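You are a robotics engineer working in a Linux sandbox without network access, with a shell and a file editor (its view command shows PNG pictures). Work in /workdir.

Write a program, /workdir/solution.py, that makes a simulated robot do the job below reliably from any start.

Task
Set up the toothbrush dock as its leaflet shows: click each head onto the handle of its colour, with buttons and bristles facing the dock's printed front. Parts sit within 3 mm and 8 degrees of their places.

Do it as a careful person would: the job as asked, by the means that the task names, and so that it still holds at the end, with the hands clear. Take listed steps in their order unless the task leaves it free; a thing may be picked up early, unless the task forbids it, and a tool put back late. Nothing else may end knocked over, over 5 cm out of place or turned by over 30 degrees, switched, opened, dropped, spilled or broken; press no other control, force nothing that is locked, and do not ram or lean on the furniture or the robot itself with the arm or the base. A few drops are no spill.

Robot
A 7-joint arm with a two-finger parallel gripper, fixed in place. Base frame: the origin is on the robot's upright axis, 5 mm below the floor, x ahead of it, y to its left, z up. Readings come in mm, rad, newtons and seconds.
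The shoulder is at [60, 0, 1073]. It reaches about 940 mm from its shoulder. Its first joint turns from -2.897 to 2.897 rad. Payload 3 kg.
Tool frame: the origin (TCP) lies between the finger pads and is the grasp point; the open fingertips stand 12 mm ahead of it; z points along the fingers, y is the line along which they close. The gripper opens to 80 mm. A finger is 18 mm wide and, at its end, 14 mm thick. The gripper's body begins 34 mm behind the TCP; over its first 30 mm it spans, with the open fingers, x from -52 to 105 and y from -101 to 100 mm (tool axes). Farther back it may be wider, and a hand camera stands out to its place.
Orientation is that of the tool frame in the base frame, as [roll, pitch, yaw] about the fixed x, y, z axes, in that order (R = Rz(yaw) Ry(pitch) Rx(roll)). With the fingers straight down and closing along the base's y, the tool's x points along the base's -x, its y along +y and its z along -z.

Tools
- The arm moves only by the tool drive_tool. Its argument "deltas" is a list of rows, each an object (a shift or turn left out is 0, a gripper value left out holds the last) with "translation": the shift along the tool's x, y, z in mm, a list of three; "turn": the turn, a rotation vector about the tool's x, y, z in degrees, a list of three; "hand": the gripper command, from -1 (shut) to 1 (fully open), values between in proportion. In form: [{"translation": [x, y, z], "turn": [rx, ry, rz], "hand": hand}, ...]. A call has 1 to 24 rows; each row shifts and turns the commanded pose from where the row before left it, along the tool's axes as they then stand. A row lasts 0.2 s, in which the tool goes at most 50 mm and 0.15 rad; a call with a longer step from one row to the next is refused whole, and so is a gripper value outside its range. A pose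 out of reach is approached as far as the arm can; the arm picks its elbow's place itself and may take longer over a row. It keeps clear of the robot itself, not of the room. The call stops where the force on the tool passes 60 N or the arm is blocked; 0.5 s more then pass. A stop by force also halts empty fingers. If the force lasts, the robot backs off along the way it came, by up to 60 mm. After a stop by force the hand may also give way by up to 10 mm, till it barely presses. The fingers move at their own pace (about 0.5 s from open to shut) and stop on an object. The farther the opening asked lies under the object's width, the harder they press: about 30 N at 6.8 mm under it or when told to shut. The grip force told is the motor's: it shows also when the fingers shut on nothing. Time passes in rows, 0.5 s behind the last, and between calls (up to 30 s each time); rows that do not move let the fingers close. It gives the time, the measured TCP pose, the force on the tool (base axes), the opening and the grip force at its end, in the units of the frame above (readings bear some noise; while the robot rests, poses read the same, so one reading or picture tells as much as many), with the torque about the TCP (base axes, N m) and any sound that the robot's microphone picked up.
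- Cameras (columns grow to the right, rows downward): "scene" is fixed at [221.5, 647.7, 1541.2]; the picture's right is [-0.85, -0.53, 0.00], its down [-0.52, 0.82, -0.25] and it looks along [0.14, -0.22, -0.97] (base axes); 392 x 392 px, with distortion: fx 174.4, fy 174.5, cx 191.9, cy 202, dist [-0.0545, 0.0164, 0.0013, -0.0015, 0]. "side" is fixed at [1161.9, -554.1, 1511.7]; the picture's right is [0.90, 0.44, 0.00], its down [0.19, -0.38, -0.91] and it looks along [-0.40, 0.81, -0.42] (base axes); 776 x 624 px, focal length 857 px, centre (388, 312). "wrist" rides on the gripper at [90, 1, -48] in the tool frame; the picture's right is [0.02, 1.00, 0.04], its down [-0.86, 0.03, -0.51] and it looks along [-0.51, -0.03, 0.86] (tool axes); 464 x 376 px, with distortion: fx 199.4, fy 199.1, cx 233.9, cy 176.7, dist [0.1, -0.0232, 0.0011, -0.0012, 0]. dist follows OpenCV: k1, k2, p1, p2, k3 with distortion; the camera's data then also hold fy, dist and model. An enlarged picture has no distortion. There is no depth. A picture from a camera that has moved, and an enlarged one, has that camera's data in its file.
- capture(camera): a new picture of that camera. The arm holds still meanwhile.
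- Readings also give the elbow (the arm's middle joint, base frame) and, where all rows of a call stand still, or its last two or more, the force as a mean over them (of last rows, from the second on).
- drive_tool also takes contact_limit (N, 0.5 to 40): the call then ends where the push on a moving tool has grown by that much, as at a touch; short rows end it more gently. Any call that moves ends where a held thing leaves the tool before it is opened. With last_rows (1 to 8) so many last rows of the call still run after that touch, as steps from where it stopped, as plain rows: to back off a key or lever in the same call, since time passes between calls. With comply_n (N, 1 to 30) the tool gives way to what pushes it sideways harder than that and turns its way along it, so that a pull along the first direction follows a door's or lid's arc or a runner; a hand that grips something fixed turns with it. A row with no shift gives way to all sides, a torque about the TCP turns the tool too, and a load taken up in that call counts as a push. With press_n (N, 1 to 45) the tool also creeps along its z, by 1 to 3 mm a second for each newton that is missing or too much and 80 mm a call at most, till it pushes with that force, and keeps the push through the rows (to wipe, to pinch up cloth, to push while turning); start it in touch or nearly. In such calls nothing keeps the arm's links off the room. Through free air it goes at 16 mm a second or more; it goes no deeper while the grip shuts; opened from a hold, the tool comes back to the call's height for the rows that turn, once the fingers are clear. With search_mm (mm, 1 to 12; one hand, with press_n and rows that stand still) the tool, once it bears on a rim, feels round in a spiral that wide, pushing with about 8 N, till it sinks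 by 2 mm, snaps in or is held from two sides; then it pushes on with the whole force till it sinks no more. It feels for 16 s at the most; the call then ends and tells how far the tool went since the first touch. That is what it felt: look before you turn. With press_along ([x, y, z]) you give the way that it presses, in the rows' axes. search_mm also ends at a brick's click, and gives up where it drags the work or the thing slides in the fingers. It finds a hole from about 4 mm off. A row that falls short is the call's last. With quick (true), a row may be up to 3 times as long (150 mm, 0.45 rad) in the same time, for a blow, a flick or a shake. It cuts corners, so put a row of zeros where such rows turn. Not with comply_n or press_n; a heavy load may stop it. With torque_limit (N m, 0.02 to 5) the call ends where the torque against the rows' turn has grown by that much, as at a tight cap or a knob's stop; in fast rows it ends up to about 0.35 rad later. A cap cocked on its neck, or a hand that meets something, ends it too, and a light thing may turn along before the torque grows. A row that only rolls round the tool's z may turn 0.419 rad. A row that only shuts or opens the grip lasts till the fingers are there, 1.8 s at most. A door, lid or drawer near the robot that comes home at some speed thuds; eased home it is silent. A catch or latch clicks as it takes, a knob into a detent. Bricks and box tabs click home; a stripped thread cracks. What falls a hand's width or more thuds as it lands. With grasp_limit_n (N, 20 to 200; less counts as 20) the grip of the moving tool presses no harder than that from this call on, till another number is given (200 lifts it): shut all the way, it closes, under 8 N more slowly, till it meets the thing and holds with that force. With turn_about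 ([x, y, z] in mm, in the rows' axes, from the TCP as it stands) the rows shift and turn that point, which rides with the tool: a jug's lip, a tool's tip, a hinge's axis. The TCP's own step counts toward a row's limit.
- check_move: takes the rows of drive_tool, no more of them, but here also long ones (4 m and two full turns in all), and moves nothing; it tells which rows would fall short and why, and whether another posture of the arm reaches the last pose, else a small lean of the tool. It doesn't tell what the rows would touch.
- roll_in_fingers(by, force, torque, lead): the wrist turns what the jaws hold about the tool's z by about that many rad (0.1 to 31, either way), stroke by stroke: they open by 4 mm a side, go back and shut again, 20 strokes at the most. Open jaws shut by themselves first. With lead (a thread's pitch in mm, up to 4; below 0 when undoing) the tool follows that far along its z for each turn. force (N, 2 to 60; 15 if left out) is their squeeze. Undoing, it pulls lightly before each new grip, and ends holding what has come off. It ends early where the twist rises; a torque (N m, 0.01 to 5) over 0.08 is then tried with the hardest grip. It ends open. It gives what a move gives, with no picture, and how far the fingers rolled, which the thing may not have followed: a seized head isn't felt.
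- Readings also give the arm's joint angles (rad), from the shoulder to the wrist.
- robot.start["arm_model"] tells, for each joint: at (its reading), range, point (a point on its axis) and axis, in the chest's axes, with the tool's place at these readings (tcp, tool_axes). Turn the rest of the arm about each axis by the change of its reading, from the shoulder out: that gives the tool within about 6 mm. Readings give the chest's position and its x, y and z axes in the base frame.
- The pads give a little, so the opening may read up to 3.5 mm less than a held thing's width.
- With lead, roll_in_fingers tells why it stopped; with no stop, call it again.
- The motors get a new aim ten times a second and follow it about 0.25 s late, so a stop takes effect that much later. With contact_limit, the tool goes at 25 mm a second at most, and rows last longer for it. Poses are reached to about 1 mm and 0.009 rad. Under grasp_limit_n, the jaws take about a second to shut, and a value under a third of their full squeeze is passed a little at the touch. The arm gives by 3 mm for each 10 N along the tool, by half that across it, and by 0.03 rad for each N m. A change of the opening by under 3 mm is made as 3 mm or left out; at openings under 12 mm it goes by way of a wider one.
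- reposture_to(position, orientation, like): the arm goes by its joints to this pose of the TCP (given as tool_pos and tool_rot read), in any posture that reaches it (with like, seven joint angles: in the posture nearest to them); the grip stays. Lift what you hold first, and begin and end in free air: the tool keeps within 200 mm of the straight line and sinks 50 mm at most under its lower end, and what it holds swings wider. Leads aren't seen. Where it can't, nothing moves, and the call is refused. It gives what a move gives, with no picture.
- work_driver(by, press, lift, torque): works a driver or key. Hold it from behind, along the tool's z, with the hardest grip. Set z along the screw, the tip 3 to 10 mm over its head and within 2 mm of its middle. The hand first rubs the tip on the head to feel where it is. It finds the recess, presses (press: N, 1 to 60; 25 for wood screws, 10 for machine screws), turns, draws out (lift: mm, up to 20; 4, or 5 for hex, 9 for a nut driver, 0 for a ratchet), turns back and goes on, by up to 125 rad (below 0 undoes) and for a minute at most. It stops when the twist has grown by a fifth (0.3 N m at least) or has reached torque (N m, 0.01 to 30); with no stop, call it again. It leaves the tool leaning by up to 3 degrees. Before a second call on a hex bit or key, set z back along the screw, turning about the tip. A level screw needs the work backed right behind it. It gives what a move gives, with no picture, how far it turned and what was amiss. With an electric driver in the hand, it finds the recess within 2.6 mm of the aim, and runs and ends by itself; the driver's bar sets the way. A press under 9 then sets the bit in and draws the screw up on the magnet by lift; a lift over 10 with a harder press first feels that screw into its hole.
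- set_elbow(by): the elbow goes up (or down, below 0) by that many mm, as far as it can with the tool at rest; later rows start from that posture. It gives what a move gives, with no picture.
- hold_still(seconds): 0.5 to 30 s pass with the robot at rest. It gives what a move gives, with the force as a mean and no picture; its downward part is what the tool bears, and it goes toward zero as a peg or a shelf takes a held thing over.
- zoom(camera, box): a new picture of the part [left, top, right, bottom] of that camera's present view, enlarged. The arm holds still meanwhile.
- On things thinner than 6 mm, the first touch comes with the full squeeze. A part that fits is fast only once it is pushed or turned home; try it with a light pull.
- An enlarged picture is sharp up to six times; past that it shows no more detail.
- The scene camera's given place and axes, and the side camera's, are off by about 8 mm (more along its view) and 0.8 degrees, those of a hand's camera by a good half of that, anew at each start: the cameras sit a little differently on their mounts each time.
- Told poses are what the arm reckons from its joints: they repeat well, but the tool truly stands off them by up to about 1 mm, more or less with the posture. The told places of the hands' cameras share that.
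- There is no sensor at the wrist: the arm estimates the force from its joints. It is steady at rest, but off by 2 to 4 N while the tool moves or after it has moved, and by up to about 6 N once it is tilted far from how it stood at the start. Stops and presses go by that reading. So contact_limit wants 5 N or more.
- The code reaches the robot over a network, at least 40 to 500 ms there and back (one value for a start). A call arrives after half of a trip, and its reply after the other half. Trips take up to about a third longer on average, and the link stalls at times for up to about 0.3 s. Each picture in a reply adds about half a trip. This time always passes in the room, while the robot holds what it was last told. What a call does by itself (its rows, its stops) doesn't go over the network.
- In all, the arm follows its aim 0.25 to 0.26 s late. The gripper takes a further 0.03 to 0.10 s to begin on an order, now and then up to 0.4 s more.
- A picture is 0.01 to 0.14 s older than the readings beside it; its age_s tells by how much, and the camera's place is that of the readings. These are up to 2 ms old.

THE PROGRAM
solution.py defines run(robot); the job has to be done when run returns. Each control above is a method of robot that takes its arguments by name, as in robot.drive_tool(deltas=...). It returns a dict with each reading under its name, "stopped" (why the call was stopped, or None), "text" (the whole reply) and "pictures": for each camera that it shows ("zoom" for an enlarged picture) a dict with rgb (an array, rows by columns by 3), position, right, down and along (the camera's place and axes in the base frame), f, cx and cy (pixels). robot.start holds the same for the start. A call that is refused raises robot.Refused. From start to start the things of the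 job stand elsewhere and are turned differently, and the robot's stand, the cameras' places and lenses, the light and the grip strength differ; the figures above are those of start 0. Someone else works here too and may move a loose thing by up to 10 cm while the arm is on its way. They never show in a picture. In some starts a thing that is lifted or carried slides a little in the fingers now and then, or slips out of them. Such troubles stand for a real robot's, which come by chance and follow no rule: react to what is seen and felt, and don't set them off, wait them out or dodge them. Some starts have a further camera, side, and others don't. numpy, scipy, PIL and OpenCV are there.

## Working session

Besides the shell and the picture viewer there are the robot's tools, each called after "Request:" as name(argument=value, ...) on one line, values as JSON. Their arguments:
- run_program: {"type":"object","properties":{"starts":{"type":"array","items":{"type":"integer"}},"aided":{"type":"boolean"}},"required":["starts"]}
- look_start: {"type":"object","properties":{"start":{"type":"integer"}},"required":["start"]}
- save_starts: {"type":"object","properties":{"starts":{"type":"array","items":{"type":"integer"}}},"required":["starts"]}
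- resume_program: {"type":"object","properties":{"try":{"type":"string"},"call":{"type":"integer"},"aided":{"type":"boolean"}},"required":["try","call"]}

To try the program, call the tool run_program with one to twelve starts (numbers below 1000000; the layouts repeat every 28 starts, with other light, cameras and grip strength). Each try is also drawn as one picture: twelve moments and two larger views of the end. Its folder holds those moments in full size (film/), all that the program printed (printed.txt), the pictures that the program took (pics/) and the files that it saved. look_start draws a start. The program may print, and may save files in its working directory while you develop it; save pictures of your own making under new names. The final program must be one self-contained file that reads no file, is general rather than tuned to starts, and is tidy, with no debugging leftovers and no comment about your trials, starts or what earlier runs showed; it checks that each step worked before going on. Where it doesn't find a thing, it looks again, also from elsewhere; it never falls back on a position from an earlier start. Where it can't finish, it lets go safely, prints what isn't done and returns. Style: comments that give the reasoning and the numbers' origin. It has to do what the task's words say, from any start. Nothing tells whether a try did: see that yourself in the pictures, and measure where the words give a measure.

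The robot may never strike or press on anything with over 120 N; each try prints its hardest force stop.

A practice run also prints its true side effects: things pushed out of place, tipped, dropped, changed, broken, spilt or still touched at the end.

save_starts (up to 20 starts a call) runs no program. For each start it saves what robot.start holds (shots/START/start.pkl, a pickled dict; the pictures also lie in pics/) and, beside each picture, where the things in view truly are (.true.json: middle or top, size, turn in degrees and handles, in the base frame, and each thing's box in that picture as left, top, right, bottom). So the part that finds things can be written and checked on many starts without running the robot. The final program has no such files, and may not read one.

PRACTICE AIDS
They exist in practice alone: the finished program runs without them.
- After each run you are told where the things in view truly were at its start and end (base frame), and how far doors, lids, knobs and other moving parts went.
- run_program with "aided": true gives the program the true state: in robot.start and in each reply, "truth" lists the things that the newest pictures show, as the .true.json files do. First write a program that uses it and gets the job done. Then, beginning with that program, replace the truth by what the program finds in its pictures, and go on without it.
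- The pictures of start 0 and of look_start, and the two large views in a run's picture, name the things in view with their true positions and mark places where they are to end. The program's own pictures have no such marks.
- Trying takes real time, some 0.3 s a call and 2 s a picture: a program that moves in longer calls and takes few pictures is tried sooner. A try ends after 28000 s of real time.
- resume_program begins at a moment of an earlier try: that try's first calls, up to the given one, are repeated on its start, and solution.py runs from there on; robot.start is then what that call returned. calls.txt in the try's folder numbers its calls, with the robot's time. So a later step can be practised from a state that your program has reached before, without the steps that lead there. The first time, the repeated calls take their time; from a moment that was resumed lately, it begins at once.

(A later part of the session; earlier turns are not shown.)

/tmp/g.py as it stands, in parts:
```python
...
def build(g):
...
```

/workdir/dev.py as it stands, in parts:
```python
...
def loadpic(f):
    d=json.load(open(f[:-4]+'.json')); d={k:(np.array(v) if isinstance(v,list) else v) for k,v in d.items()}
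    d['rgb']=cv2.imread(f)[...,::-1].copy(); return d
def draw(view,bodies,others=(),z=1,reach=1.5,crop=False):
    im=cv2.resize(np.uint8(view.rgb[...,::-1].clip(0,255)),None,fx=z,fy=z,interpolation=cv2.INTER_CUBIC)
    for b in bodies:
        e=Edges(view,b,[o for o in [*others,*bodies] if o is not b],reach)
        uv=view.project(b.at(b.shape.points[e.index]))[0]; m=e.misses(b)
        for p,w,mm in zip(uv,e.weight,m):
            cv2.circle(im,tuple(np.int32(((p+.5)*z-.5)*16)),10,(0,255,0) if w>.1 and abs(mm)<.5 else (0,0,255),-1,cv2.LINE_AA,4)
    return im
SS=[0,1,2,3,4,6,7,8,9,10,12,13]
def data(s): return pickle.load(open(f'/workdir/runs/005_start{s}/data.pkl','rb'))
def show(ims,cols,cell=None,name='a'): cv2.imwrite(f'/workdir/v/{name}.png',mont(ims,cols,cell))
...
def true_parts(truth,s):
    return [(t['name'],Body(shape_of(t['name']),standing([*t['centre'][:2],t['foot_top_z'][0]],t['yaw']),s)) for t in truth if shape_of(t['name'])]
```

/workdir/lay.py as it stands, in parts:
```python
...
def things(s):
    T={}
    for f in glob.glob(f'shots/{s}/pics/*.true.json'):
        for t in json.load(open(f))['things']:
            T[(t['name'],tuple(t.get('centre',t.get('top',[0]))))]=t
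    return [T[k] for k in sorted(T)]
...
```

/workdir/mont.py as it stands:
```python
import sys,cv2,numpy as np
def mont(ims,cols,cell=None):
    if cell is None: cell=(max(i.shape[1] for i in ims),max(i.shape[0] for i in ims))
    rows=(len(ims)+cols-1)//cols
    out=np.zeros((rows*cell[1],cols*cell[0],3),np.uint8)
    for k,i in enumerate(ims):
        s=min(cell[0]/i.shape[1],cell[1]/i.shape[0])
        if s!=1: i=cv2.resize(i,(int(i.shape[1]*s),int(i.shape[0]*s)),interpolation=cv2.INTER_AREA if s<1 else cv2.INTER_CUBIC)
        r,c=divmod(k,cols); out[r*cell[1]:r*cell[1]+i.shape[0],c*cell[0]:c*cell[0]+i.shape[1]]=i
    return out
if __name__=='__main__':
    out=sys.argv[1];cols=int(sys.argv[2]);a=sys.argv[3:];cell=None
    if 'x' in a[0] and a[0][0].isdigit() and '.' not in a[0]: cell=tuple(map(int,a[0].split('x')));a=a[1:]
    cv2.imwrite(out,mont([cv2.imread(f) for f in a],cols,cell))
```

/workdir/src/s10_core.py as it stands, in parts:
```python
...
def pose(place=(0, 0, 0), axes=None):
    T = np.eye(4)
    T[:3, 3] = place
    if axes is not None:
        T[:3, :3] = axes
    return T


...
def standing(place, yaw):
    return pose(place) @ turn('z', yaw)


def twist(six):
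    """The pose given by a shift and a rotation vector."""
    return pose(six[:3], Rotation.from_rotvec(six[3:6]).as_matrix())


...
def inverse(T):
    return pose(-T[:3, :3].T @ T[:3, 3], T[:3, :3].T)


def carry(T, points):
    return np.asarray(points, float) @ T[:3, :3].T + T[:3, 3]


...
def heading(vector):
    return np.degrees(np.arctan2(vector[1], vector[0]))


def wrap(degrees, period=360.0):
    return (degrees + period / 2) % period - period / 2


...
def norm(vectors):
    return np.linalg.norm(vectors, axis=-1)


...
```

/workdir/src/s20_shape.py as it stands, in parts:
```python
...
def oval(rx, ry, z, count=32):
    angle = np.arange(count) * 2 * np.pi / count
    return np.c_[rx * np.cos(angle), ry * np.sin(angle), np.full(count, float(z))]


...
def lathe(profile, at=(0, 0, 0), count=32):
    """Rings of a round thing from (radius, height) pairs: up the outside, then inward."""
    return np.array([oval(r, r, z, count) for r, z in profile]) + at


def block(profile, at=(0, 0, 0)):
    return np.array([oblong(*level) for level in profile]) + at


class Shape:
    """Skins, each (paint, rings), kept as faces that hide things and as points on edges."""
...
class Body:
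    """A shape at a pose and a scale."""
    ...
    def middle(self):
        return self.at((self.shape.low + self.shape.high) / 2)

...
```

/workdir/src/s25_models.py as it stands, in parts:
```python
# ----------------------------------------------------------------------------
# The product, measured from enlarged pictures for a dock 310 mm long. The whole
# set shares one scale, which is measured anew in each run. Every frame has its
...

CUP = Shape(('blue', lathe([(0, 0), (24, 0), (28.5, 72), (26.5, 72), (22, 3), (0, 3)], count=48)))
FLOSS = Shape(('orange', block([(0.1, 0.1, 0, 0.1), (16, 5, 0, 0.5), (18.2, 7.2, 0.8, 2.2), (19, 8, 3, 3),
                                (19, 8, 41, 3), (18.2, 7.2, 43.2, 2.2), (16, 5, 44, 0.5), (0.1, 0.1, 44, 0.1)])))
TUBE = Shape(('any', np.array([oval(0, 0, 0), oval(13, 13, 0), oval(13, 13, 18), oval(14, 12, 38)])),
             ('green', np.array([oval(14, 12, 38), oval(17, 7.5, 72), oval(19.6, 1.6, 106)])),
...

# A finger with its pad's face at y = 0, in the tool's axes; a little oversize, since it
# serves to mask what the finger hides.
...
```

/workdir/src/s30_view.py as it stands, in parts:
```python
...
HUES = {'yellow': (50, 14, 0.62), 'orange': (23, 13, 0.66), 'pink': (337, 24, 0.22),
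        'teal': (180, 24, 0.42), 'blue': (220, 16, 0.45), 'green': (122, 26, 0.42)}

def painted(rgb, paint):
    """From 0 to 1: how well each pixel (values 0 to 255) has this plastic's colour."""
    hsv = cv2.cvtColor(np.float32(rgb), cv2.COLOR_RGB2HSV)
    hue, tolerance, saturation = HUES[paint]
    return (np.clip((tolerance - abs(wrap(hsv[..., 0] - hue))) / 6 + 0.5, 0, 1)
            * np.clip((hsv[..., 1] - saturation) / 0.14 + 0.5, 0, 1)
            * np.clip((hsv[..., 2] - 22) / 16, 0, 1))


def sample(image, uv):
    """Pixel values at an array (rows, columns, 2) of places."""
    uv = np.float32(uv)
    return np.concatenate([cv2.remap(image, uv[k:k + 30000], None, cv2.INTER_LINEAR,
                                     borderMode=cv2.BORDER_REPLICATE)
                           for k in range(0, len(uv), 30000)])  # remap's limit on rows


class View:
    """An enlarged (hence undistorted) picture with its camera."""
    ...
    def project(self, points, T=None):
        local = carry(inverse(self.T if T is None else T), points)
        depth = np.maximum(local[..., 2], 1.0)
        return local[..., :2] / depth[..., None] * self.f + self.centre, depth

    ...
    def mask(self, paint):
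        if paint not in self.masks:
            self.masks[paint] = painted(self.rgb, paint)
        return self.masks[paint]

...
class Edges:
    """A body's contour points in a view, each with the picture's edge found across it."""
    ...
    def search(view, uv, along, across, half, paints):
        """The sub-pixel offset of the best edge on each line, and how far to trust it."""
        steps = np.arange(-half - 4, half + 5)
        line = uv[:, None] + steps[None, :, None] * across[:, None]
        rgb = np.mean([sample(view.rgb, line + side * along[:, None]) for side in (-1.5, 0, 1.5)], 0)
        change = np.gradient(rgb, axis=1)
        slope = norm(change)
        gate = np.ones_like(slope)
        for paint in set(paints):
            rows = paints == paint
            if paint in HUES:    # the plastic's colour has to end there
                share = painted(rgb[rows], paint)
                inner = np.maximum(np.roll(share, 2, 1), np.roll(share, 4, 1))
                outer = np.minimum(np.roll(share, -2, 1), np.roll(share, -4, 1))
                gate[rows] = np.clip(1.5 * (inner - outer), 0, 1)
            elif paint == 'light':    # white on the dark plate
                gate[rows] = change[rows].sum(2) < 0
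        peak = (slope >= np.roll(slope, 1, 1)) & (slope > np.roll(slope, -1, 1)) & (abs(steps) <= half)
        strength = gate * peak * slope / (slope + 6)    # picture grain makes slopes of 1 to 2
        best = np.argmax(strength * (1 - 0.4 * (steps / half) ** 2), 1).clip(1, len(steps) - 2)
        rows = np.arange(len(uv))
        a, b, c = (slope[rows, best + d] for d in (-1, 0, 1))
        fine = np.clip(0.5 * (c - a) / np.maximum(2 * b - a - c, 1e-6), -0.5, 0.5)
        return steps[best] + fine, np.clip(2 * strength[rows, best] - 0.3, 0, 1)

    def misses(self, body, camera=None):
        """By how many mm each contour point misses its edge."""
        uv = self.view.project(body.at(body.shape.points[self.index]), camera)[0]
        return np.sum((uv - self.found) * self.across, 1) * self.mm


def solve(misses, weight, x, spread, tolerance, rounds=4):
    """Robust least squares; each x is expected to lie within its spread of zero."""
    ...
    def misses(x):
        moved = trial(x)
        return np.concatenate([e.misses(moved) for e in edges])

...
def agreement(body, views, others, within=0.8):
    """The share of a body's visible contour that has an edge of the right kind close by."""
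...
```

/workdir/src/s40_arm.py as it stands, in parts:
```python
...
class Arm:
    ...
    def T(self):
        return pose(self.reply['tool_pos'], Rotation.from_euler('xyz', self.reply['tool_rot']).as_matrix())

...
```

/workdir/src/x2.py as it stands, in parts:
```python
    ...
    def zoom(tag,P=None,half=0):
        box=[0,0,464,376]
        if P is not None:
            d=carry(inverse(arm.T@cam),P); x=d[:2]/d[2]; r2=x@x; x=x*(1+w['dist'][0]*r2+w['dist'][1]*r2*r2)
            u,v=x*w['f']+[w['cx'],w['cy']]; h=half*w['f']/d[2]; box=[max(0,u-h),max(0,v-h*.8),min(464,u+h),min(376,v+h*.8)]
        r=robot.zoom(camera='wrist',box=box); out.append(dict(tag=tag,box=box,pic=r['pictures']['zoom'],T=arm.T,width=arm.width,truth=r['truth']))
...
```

View /workdir/v/a.png

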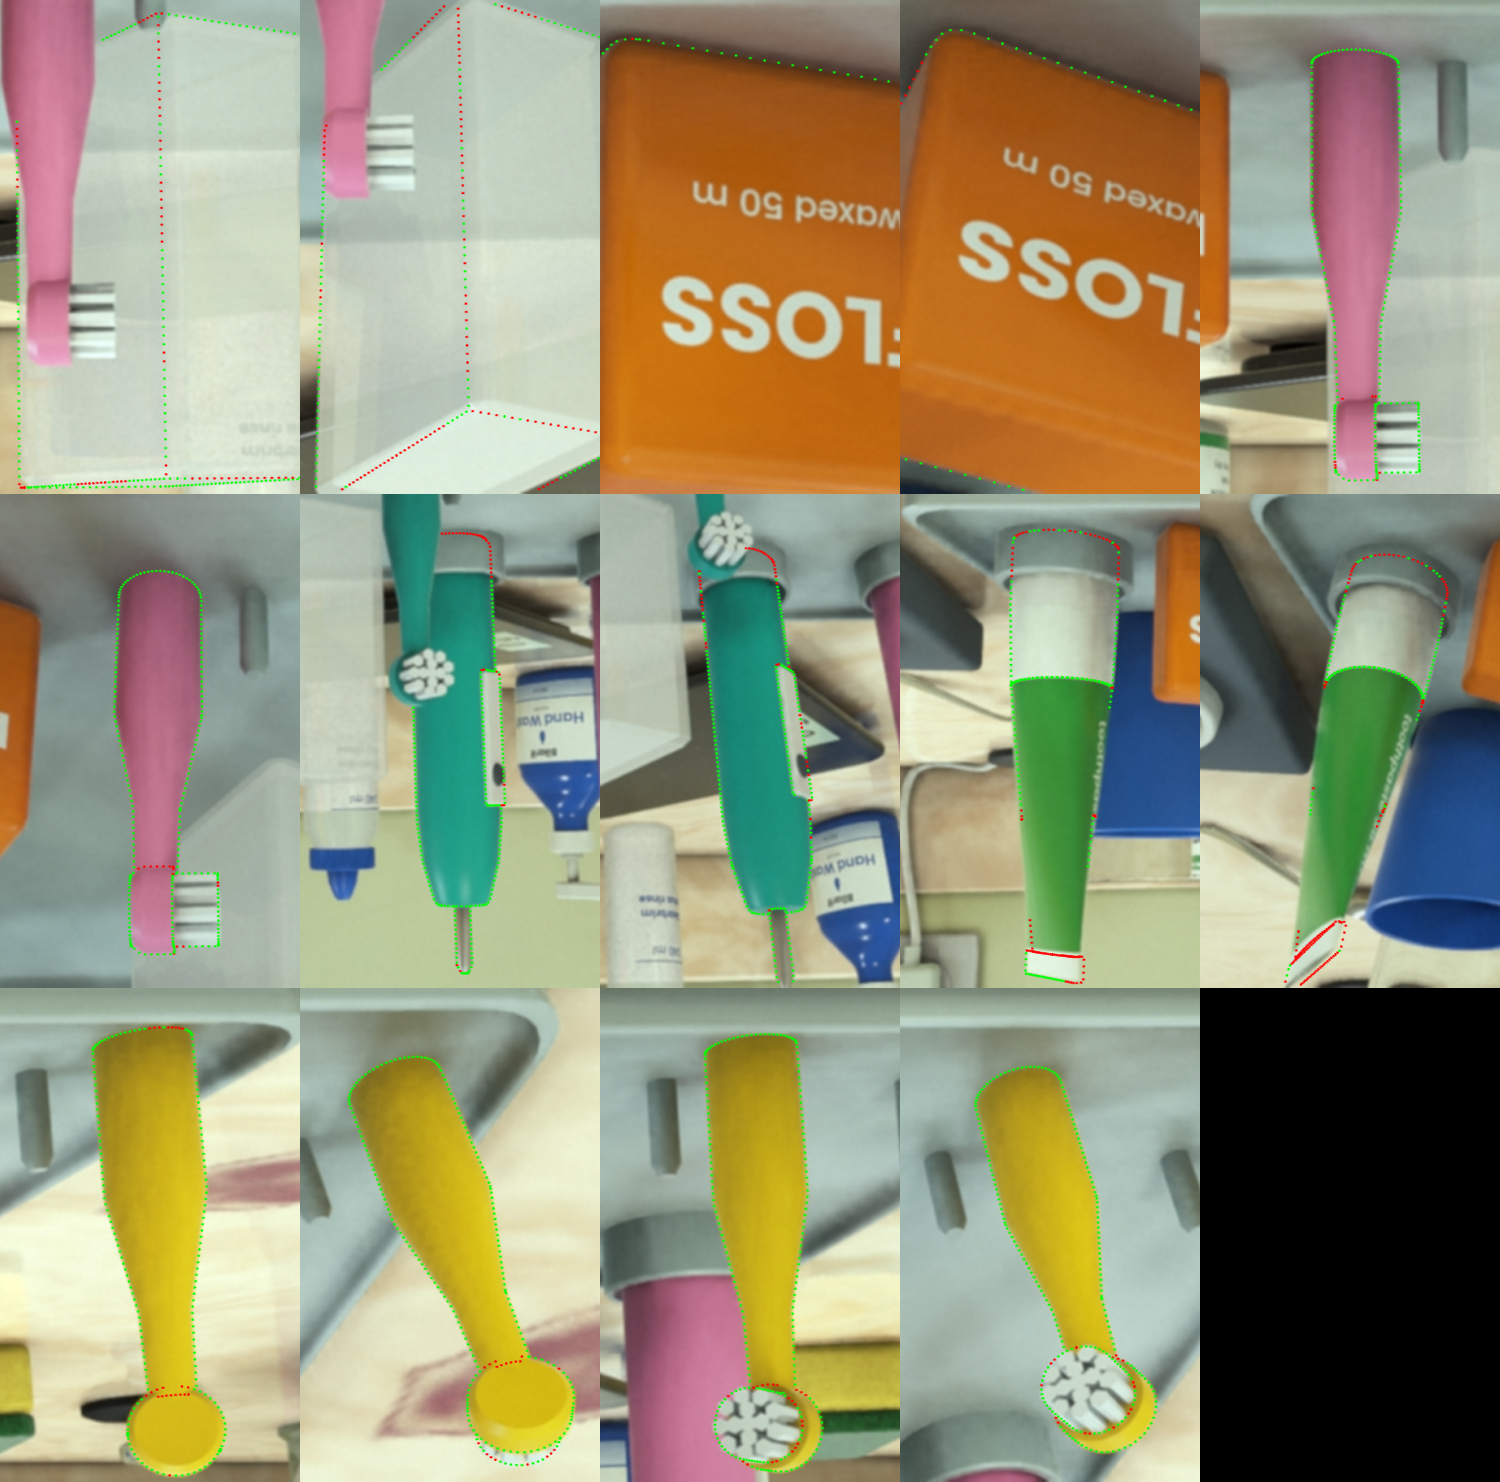

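```bash
cd /workdir && cat > /tmp/a.py <<'E'
import sys; sys.path.insert(0,'/workdir')
from dev import *
from lay import things
fs=sorted(glob.glob('/workdir/runs/004_start5/pics/*zoom.png'))[-20:]
x0=np.load('/workdir/v/m004.npy')
V=[View(loadpic(f),twist(x0)) for f in fs]
P=true_parts(things(5),326/310)
_ceil=np.ceil
def geo(name,build,G,sp):
    b0=[b for n,b in P if n==name][0]; o=[q for _,q in P if q is not b0]
    vs=[min(V[k:k+10],key=lambda v:norm(v.project(b0.middle())[0]-v.size/2)) for k in (0,10)]
    keys=list(G); g0=np.array([G[k] for k in keys],float); n=len(keys); cache=[]
    def st(x,fresh=False):
        it=iter(list(cache))
        if fresh: cache.clear()
        def c(a):
            if fresh: cache.append(_ceil(a)); return cache[-1]
            return next(it)
        np.ceil=c; s=build(**dict(zip(keys,g0+x[:n]))); np.ceil=_ceil
        return Body(s,b0.T@standing([*x[n:n+2],.4],x[n+2]),b0.scale)
    x=np.zeros(n+3); spread=np.r_[np.full(n,sp),2,2,3]
    for reach in (4,3,2,1,.6,.5):
        b=st(x,True); E=[Edges(v,b,o,reach) for v in vs]
        def mi(x):
            b=st(x); return np.concatenate([e.misses(b) for e in E])
        w=np.concatenate([e.weight for e in E]); x=solve(mi,w,x,spread,.7*reach,2); m=mi(x)
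    print(name,np.median(abs(m[w>.3])),{k:round(float(v),2) for k,v in zip(keys,g0+x[:n])},x[n:])
    return [draw(v,[st(x,True)],o,z=1.1) for v in vs]
ims=geo('rinse cup',lambda a,b,h:Shape(('blue', lathe([(0, 0), (a, 0), (b, h), (b-2, h), (a-2, 3), (0, 3)], count=48))),dict(a=24,b=28.5,h=72),5)
ims+=geo('toothpaste tube',lambda c,c2,a,b,d,e,f,g,h,i,j:Shape(('any', np.array([oval(0, 0, 0), oval(c, c, 0), oval(c, c, 18), oval(a, b, h)])),
             ('green', np.array([oval(a, b, h), oval(d, e, 72), oval(f, g, i)])),
             ('any', np.array([oval(f,g,i),oval(c2,1,j),oval(0,0,j)]))),dict(c=13,c2=20,a=14,b=12,d=17,e=7.5,f=19.6,g=1.6,h=38,i=106,j=112),2)
ims+=geo('clear brush cover',lambda a,b,h:Shape(('any', block([(a, b, 0), (a, b, h), (0, 0, h)])), creases=True),dict(a=28.5,b=16.5,h=82),2)
ims+=geo('floss box',lambda a,b,h,r:Shape(('orange', block([(0.1, 0.1, 0, 0.1), (a-r, b-r, 0, 0.5), (a-.29*r, b-.29*r, .29*r, .71*r), (a, b, r, r),
                                (a, b, h-r, r), (a-.29*r, b-.29*r, h-.29*r, .71*r), (a-r, b-r, h, 0.5), (0.1, 0.1, h, 0.1)]))),dict(a=19,b=8,h=44,r=3),2)
show(ims,3)
E
python3 /tmp/a.py
```

```text
rinse cup 0.11554484694556098 {'a': 23.08, 'b': 28.54, 'h': 70.82} [-1.17 -0.59  0.02]
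toothpaste tube 0.0711186999338516 {'c': 13.24, 'c2': 19.98, 'a': 13.79, 'b': 12.03, 'd': 16.87, 'e': 7.26, 'f': 19.41, 'g': 2.33, 'h': 38.44, 'i': 105.25, 'j': 111.77} [0.07 0.24 0.33]
clear brush cover 0.07918174388802 {'a': 27.57, 'b': 15.61, 'h': 82.25} [ 1.13  0.24 -0.19]
floss box 0.05967652422296042 {'a': 17.99, 'b': 7.89, 'h': 44.21, 'r': 3.03} [-0.73 -0.23  0.1 ]
```

View /workdir/v/a.png

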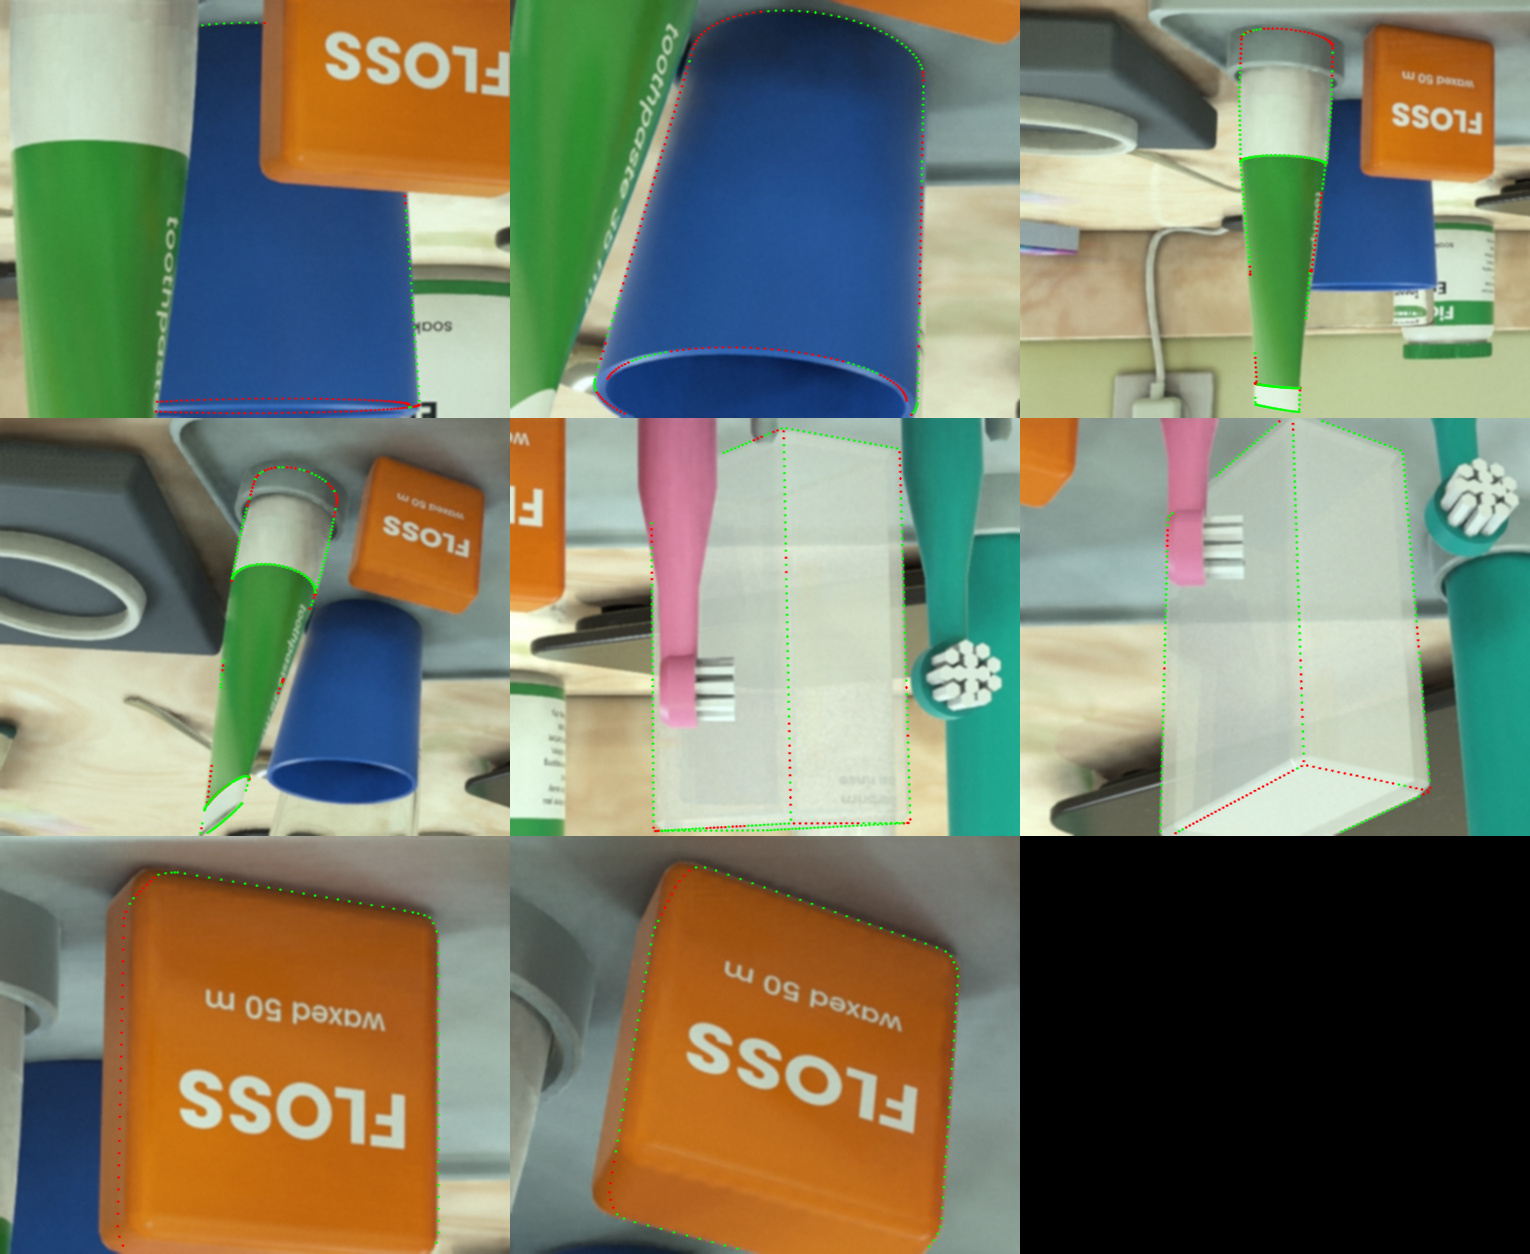

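```bash
cd /workdir && python3 - <<'E'
import re
p='src/s30_view.py'; s=open(p).read()
old=s[s.index("def painted(rgb, paint):"):s.index("def sample(")]
new='''def tint(rgb, paint):
    """How deeply each pixel (values 0 to 255) has this plastic's hue; 1 at its least saturation."""
    hsv = cv2.cvtColor(np.float32(rgb), cv2.COLOR_RGB2HSV)
    hue, tolerance, saturation = HUES[paint]
    return (np.clip((tolerance - abs(wrap(hsv[..., 0] - hue))) / 6 + 0.5, 0, 1)
            * np.clip((hsv[..., 2] - 22) / 16, 0, 1) * hsv[..., 1] / saturation)


'''
s=s.replace(old,new)
s=s.replace("self.masks[paint] = painted(self.rgb, paint)","self.masks[paint] = np.clip(4 * tint(self.rgb, paint) - 3.5, 0, 1)")
old=s[s.index("            if paint in HUES:    # the plastic"):s.index("            elif paint == 'light'")]
new='''            if paint in HUES:    # the colour has to end there, though glancing light pales it first
                share = tint(rgb[rows], paint)
                inner = np.maximum(np.roll(share, 2, 1), np.roll(share, 4, 1))
                outer = np.minimum(np.roll(share, -2, 1), np.roll(share, -4, 1))
                gate[rows] = np.clip(2.5 * (1 - outer / (inner + 1e-6)), 0, 1) * np.clip(4 * inner - 2, 0, 1)
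'''
s=s.replace(old,new); open(p,'w').write(s)
p='src/s25_models.py'; s=open(p).read()
old=s[s.index("TUBE = Shape"):s.index("# A finger with")]
new='''TUBE = Shape(('any', np.array([oval(0, 0, 0), oval(13, 13, 0), oval(13.2, 13, 20), oval(13.8, 12, 38.4)])),
             ('green', np.array([oval(13.8, 12, 38.4), oval(16.9, 7.3, 72), oval(19.4, 2.3, 105.3)])),
             ('any', np.array([oval(19.4, 2.3, 105.3), oval(20, 1, 112), oval(0, 0, 112)])))
COVER = Shape(('any', block([(27.7, 15.7, 0), (27.7, 15.7, 82), (0, 0, 82)])), creases=True)

'''
s=s.replace(old,new); open(p,'w').write(s)
E
cat > /tmp/a.py <<'E'
import sys; sys.path.insert(0,'/workdir')
from dev import *
cal=pickle.load(open('/workdir/v/cal.pkl','rb'))
_ceil=np.ceil
def geo(name,build,G,sp):
    b0=[b for n,b in P if n==name][0]; o=[q for _,q in P if q is not b0]
    vs=V
    keys=list(G); g0=np.array([G[k] for k in keys],float); n=len(keys); cache=[]
    def st(x,fresh=False):
        it=iter(list(cache))
        if fresh: cache.clear()
        def c(a):
            if fresh: cache.append(_ceil(a)); return cache[-1]
            return next(it)
        np.ceil=c; s=build(**dict(zip(keys,g0+x[:n]))); np.ceil=_ceil
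        return Body(s,b0.T@standing([*x[n:n+2],x[n+3]],x[n+2]),b0.scale)
    x=np.zeros(n+4); spread=np.r_[np.full(n,sp),2,2,3,1]
    for reach in (4,3,2,1,.6,.5):
        b=st(x,True); E=[Edges(v,b,o,reach) for v in vs]
        def mi(x):
            b=st(x); return np.concatenate([e.misses(b) for e in E])
        w=np.concatenate([e.weight for e in E]); x=solve(mi,w,x,spread,.7*reach,2); m=mi(x)
    return np.r_[g0+x[:n],x[-1],agreement(st(x,True),vs,o)]
R=[]
for s in SS:
    d=data(s); m,DT,sc=cal[s]
    V=[View(v['pic'],m) for v in d['views'] if v['tag']=='tray']
    sc=[t for t in d['start']['truth'] if t['name']=='toothbrush dock'][0]['size'][0]/310
    P=true_parts(d['start']['truth'],sc)
    r=np.r_[geo('rinse cup',lambda a,b:Shape(('blue', lathe([(0, 0), (a, 0), (b, 72), (b-2, 72), (a-2, 3), (0, 3)], count=48))),dict(a=24,b=28.5),2),
    geo('clear brush cover',lambda a,b:Shape(('any', block([(a, b, 0), (a, b, 82), (0, 0, 82)])), creases=True),dict(a=28.,b=16.),2),
    geo('floss box',lambda a,b,h=44,r=3:Shape(('orange', block([(0.1, 0.1, 0, 0.1), (a-r, b-r, 0, 0.5), (a-.29*r, b-.29*r, .29*r, .71*r), (a, b, r, r),
                                (a, b, h-r, r), (a-.29*r, b-.29*r, h-.29*r, .71*r), (a-r, b-r, h, 0.5), (0.1, 0.1, h, 0.1)]))),dict(a=19,b=8),2)]
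    R.append(r); print(s,round(sc,3),r)
print(np.median(R,0))
E
python3 /tmp/a.py
```

```text
0 0.99 [23.33 28.35  1.69  0.72 28.13 16.32  0.9   0.78 19.06  8.07  1.28  0.96]
1 0.997 [22.57 28.07 -0.68  0.7  27.72 15.64 -0.51  0.71 18.9   7.99 -0.14  0.96]
2 0.974 [23.51 28.29  0.78  0.64 28.32 16.2   0.54  0.82 18.91  8.03  1.13  0.93]
3 0.997 [23.   28.28  0.08  0.7  28.14 16.09 -0.17  0.71 18.95  7.92  0.21  0.91]
4 1.048 [23.21 27.99 -2.41  0.68 28.   15.3  -2.6   0.64 18.88  7.88 -2.02  0.84]
6 0.958 [22.73 28.5   0.28  0.63 28.06 16.47  0.13  0.66 18.99  8.    0.8   0.84]
7 0.929 [23.53 27.71 -0.78  0.67 28.07 16.55 -1.46  0.83 18.63  8.15 -0.16  0.91]
8 0.945 [22.67 27.99 -0.54  0.71 27.74 15.98 -1.17  0.75 18.59  7.91 -0.52  0.97]
9 1.039 [22.99 28.45  0.8   0.63 28.51 16.04 -0.68  0.73 19.    7.97  0.58  0.95]
10 1.045 [23.72 28.47  2.18  0.61 28.84 16.81  1.22  0.72 19.07  8.19  1.6   0.91]
12 0.961 [23.14 28.15 -1.55  0.66 27.35 16.3  -1.43  0.75 18.78  8.04 -1.52  0.98]
13 1.065 [22.75 28.24 -0.29  0.67 27.88 16.03 -0.83  0.74 18.89  8.1  -0.27  0.92]
[23.07 28.26 -0.1   0.67 28.06 16.15 -0.59  0.73 18.91  8.01  0.04  0.93]
```

```bash
cd /workdir && python3 - <<'E'
p='src/s25_models.py'; s=open(p).read()
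s=s.replace("lathe([(0, 0), (24, 0), (28.5, 72), (26.5, 72), (22, 3), (0, 3)], count=48)","lathe([(0, 0), (23, 0), (28.3, 72), (0, 72)], count=48)").replace("27.7, 15.7","28, 16")
open(p,'w').write(s)
E
cat > /tmp/a.py <<'E'
import sys; sys.path.insert(0,'/workdir')
from dev import *
H=[((-21,-101,-44),(21,101,-34)),((-32,-101,-105),(32,101,-44)),((-52,-18,-85),(-30,18,-38)),((30,-20,-85),(114,20,-40)),((-46,-46,-215),(46,46,-100))]
ims=[]
for s in range(14):
    d=pickle.load(open(f'/workdir/shots/{s}/start.pkl','rb'))
    if 'side' not in d['pictures']: continue
    v=View(d['pictures']['side']); T=pose(d['tool_pos'],Rotation.from_euler('xyz',d['tool_rot']).as_matrix())
    c,dep=v.project(carry(T,[0,0,-110])); k=dep/v.f*1.15
    M=np.array([[k,0,190-k*c[0]],[0,k,190-k*c[1]]]); im=cv2.warpAffine(d['pictures']['side']['rgb'][...,::-1].copy(),M,(380,380),flags=cv2.INTER_CUBIC)
    for lo,hi in H:
        P=np.array(list(itertools.product(*zip(lo,hi)))); uv=(v.project(carry(T,P))[0]-c)*k+190
        for i in range(8):
            for b in(1,2,4):
                if i&b==0: cv2.line(im,tuple(np.int32(uv[i])),tuple(np.int32(uv[i|b])),(0,0,255),1,cv2.LINE_AA)
    cv2.putText(im,f'{s} {heading(carry(inverse(T),v.eye)):.0f}',(5,20),0,.6,(255,0,0),2); ims.append(im)
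print(len(ims)); show(ims[:8],4)
E
python3 /tmp/a.py
```

```text
14
```

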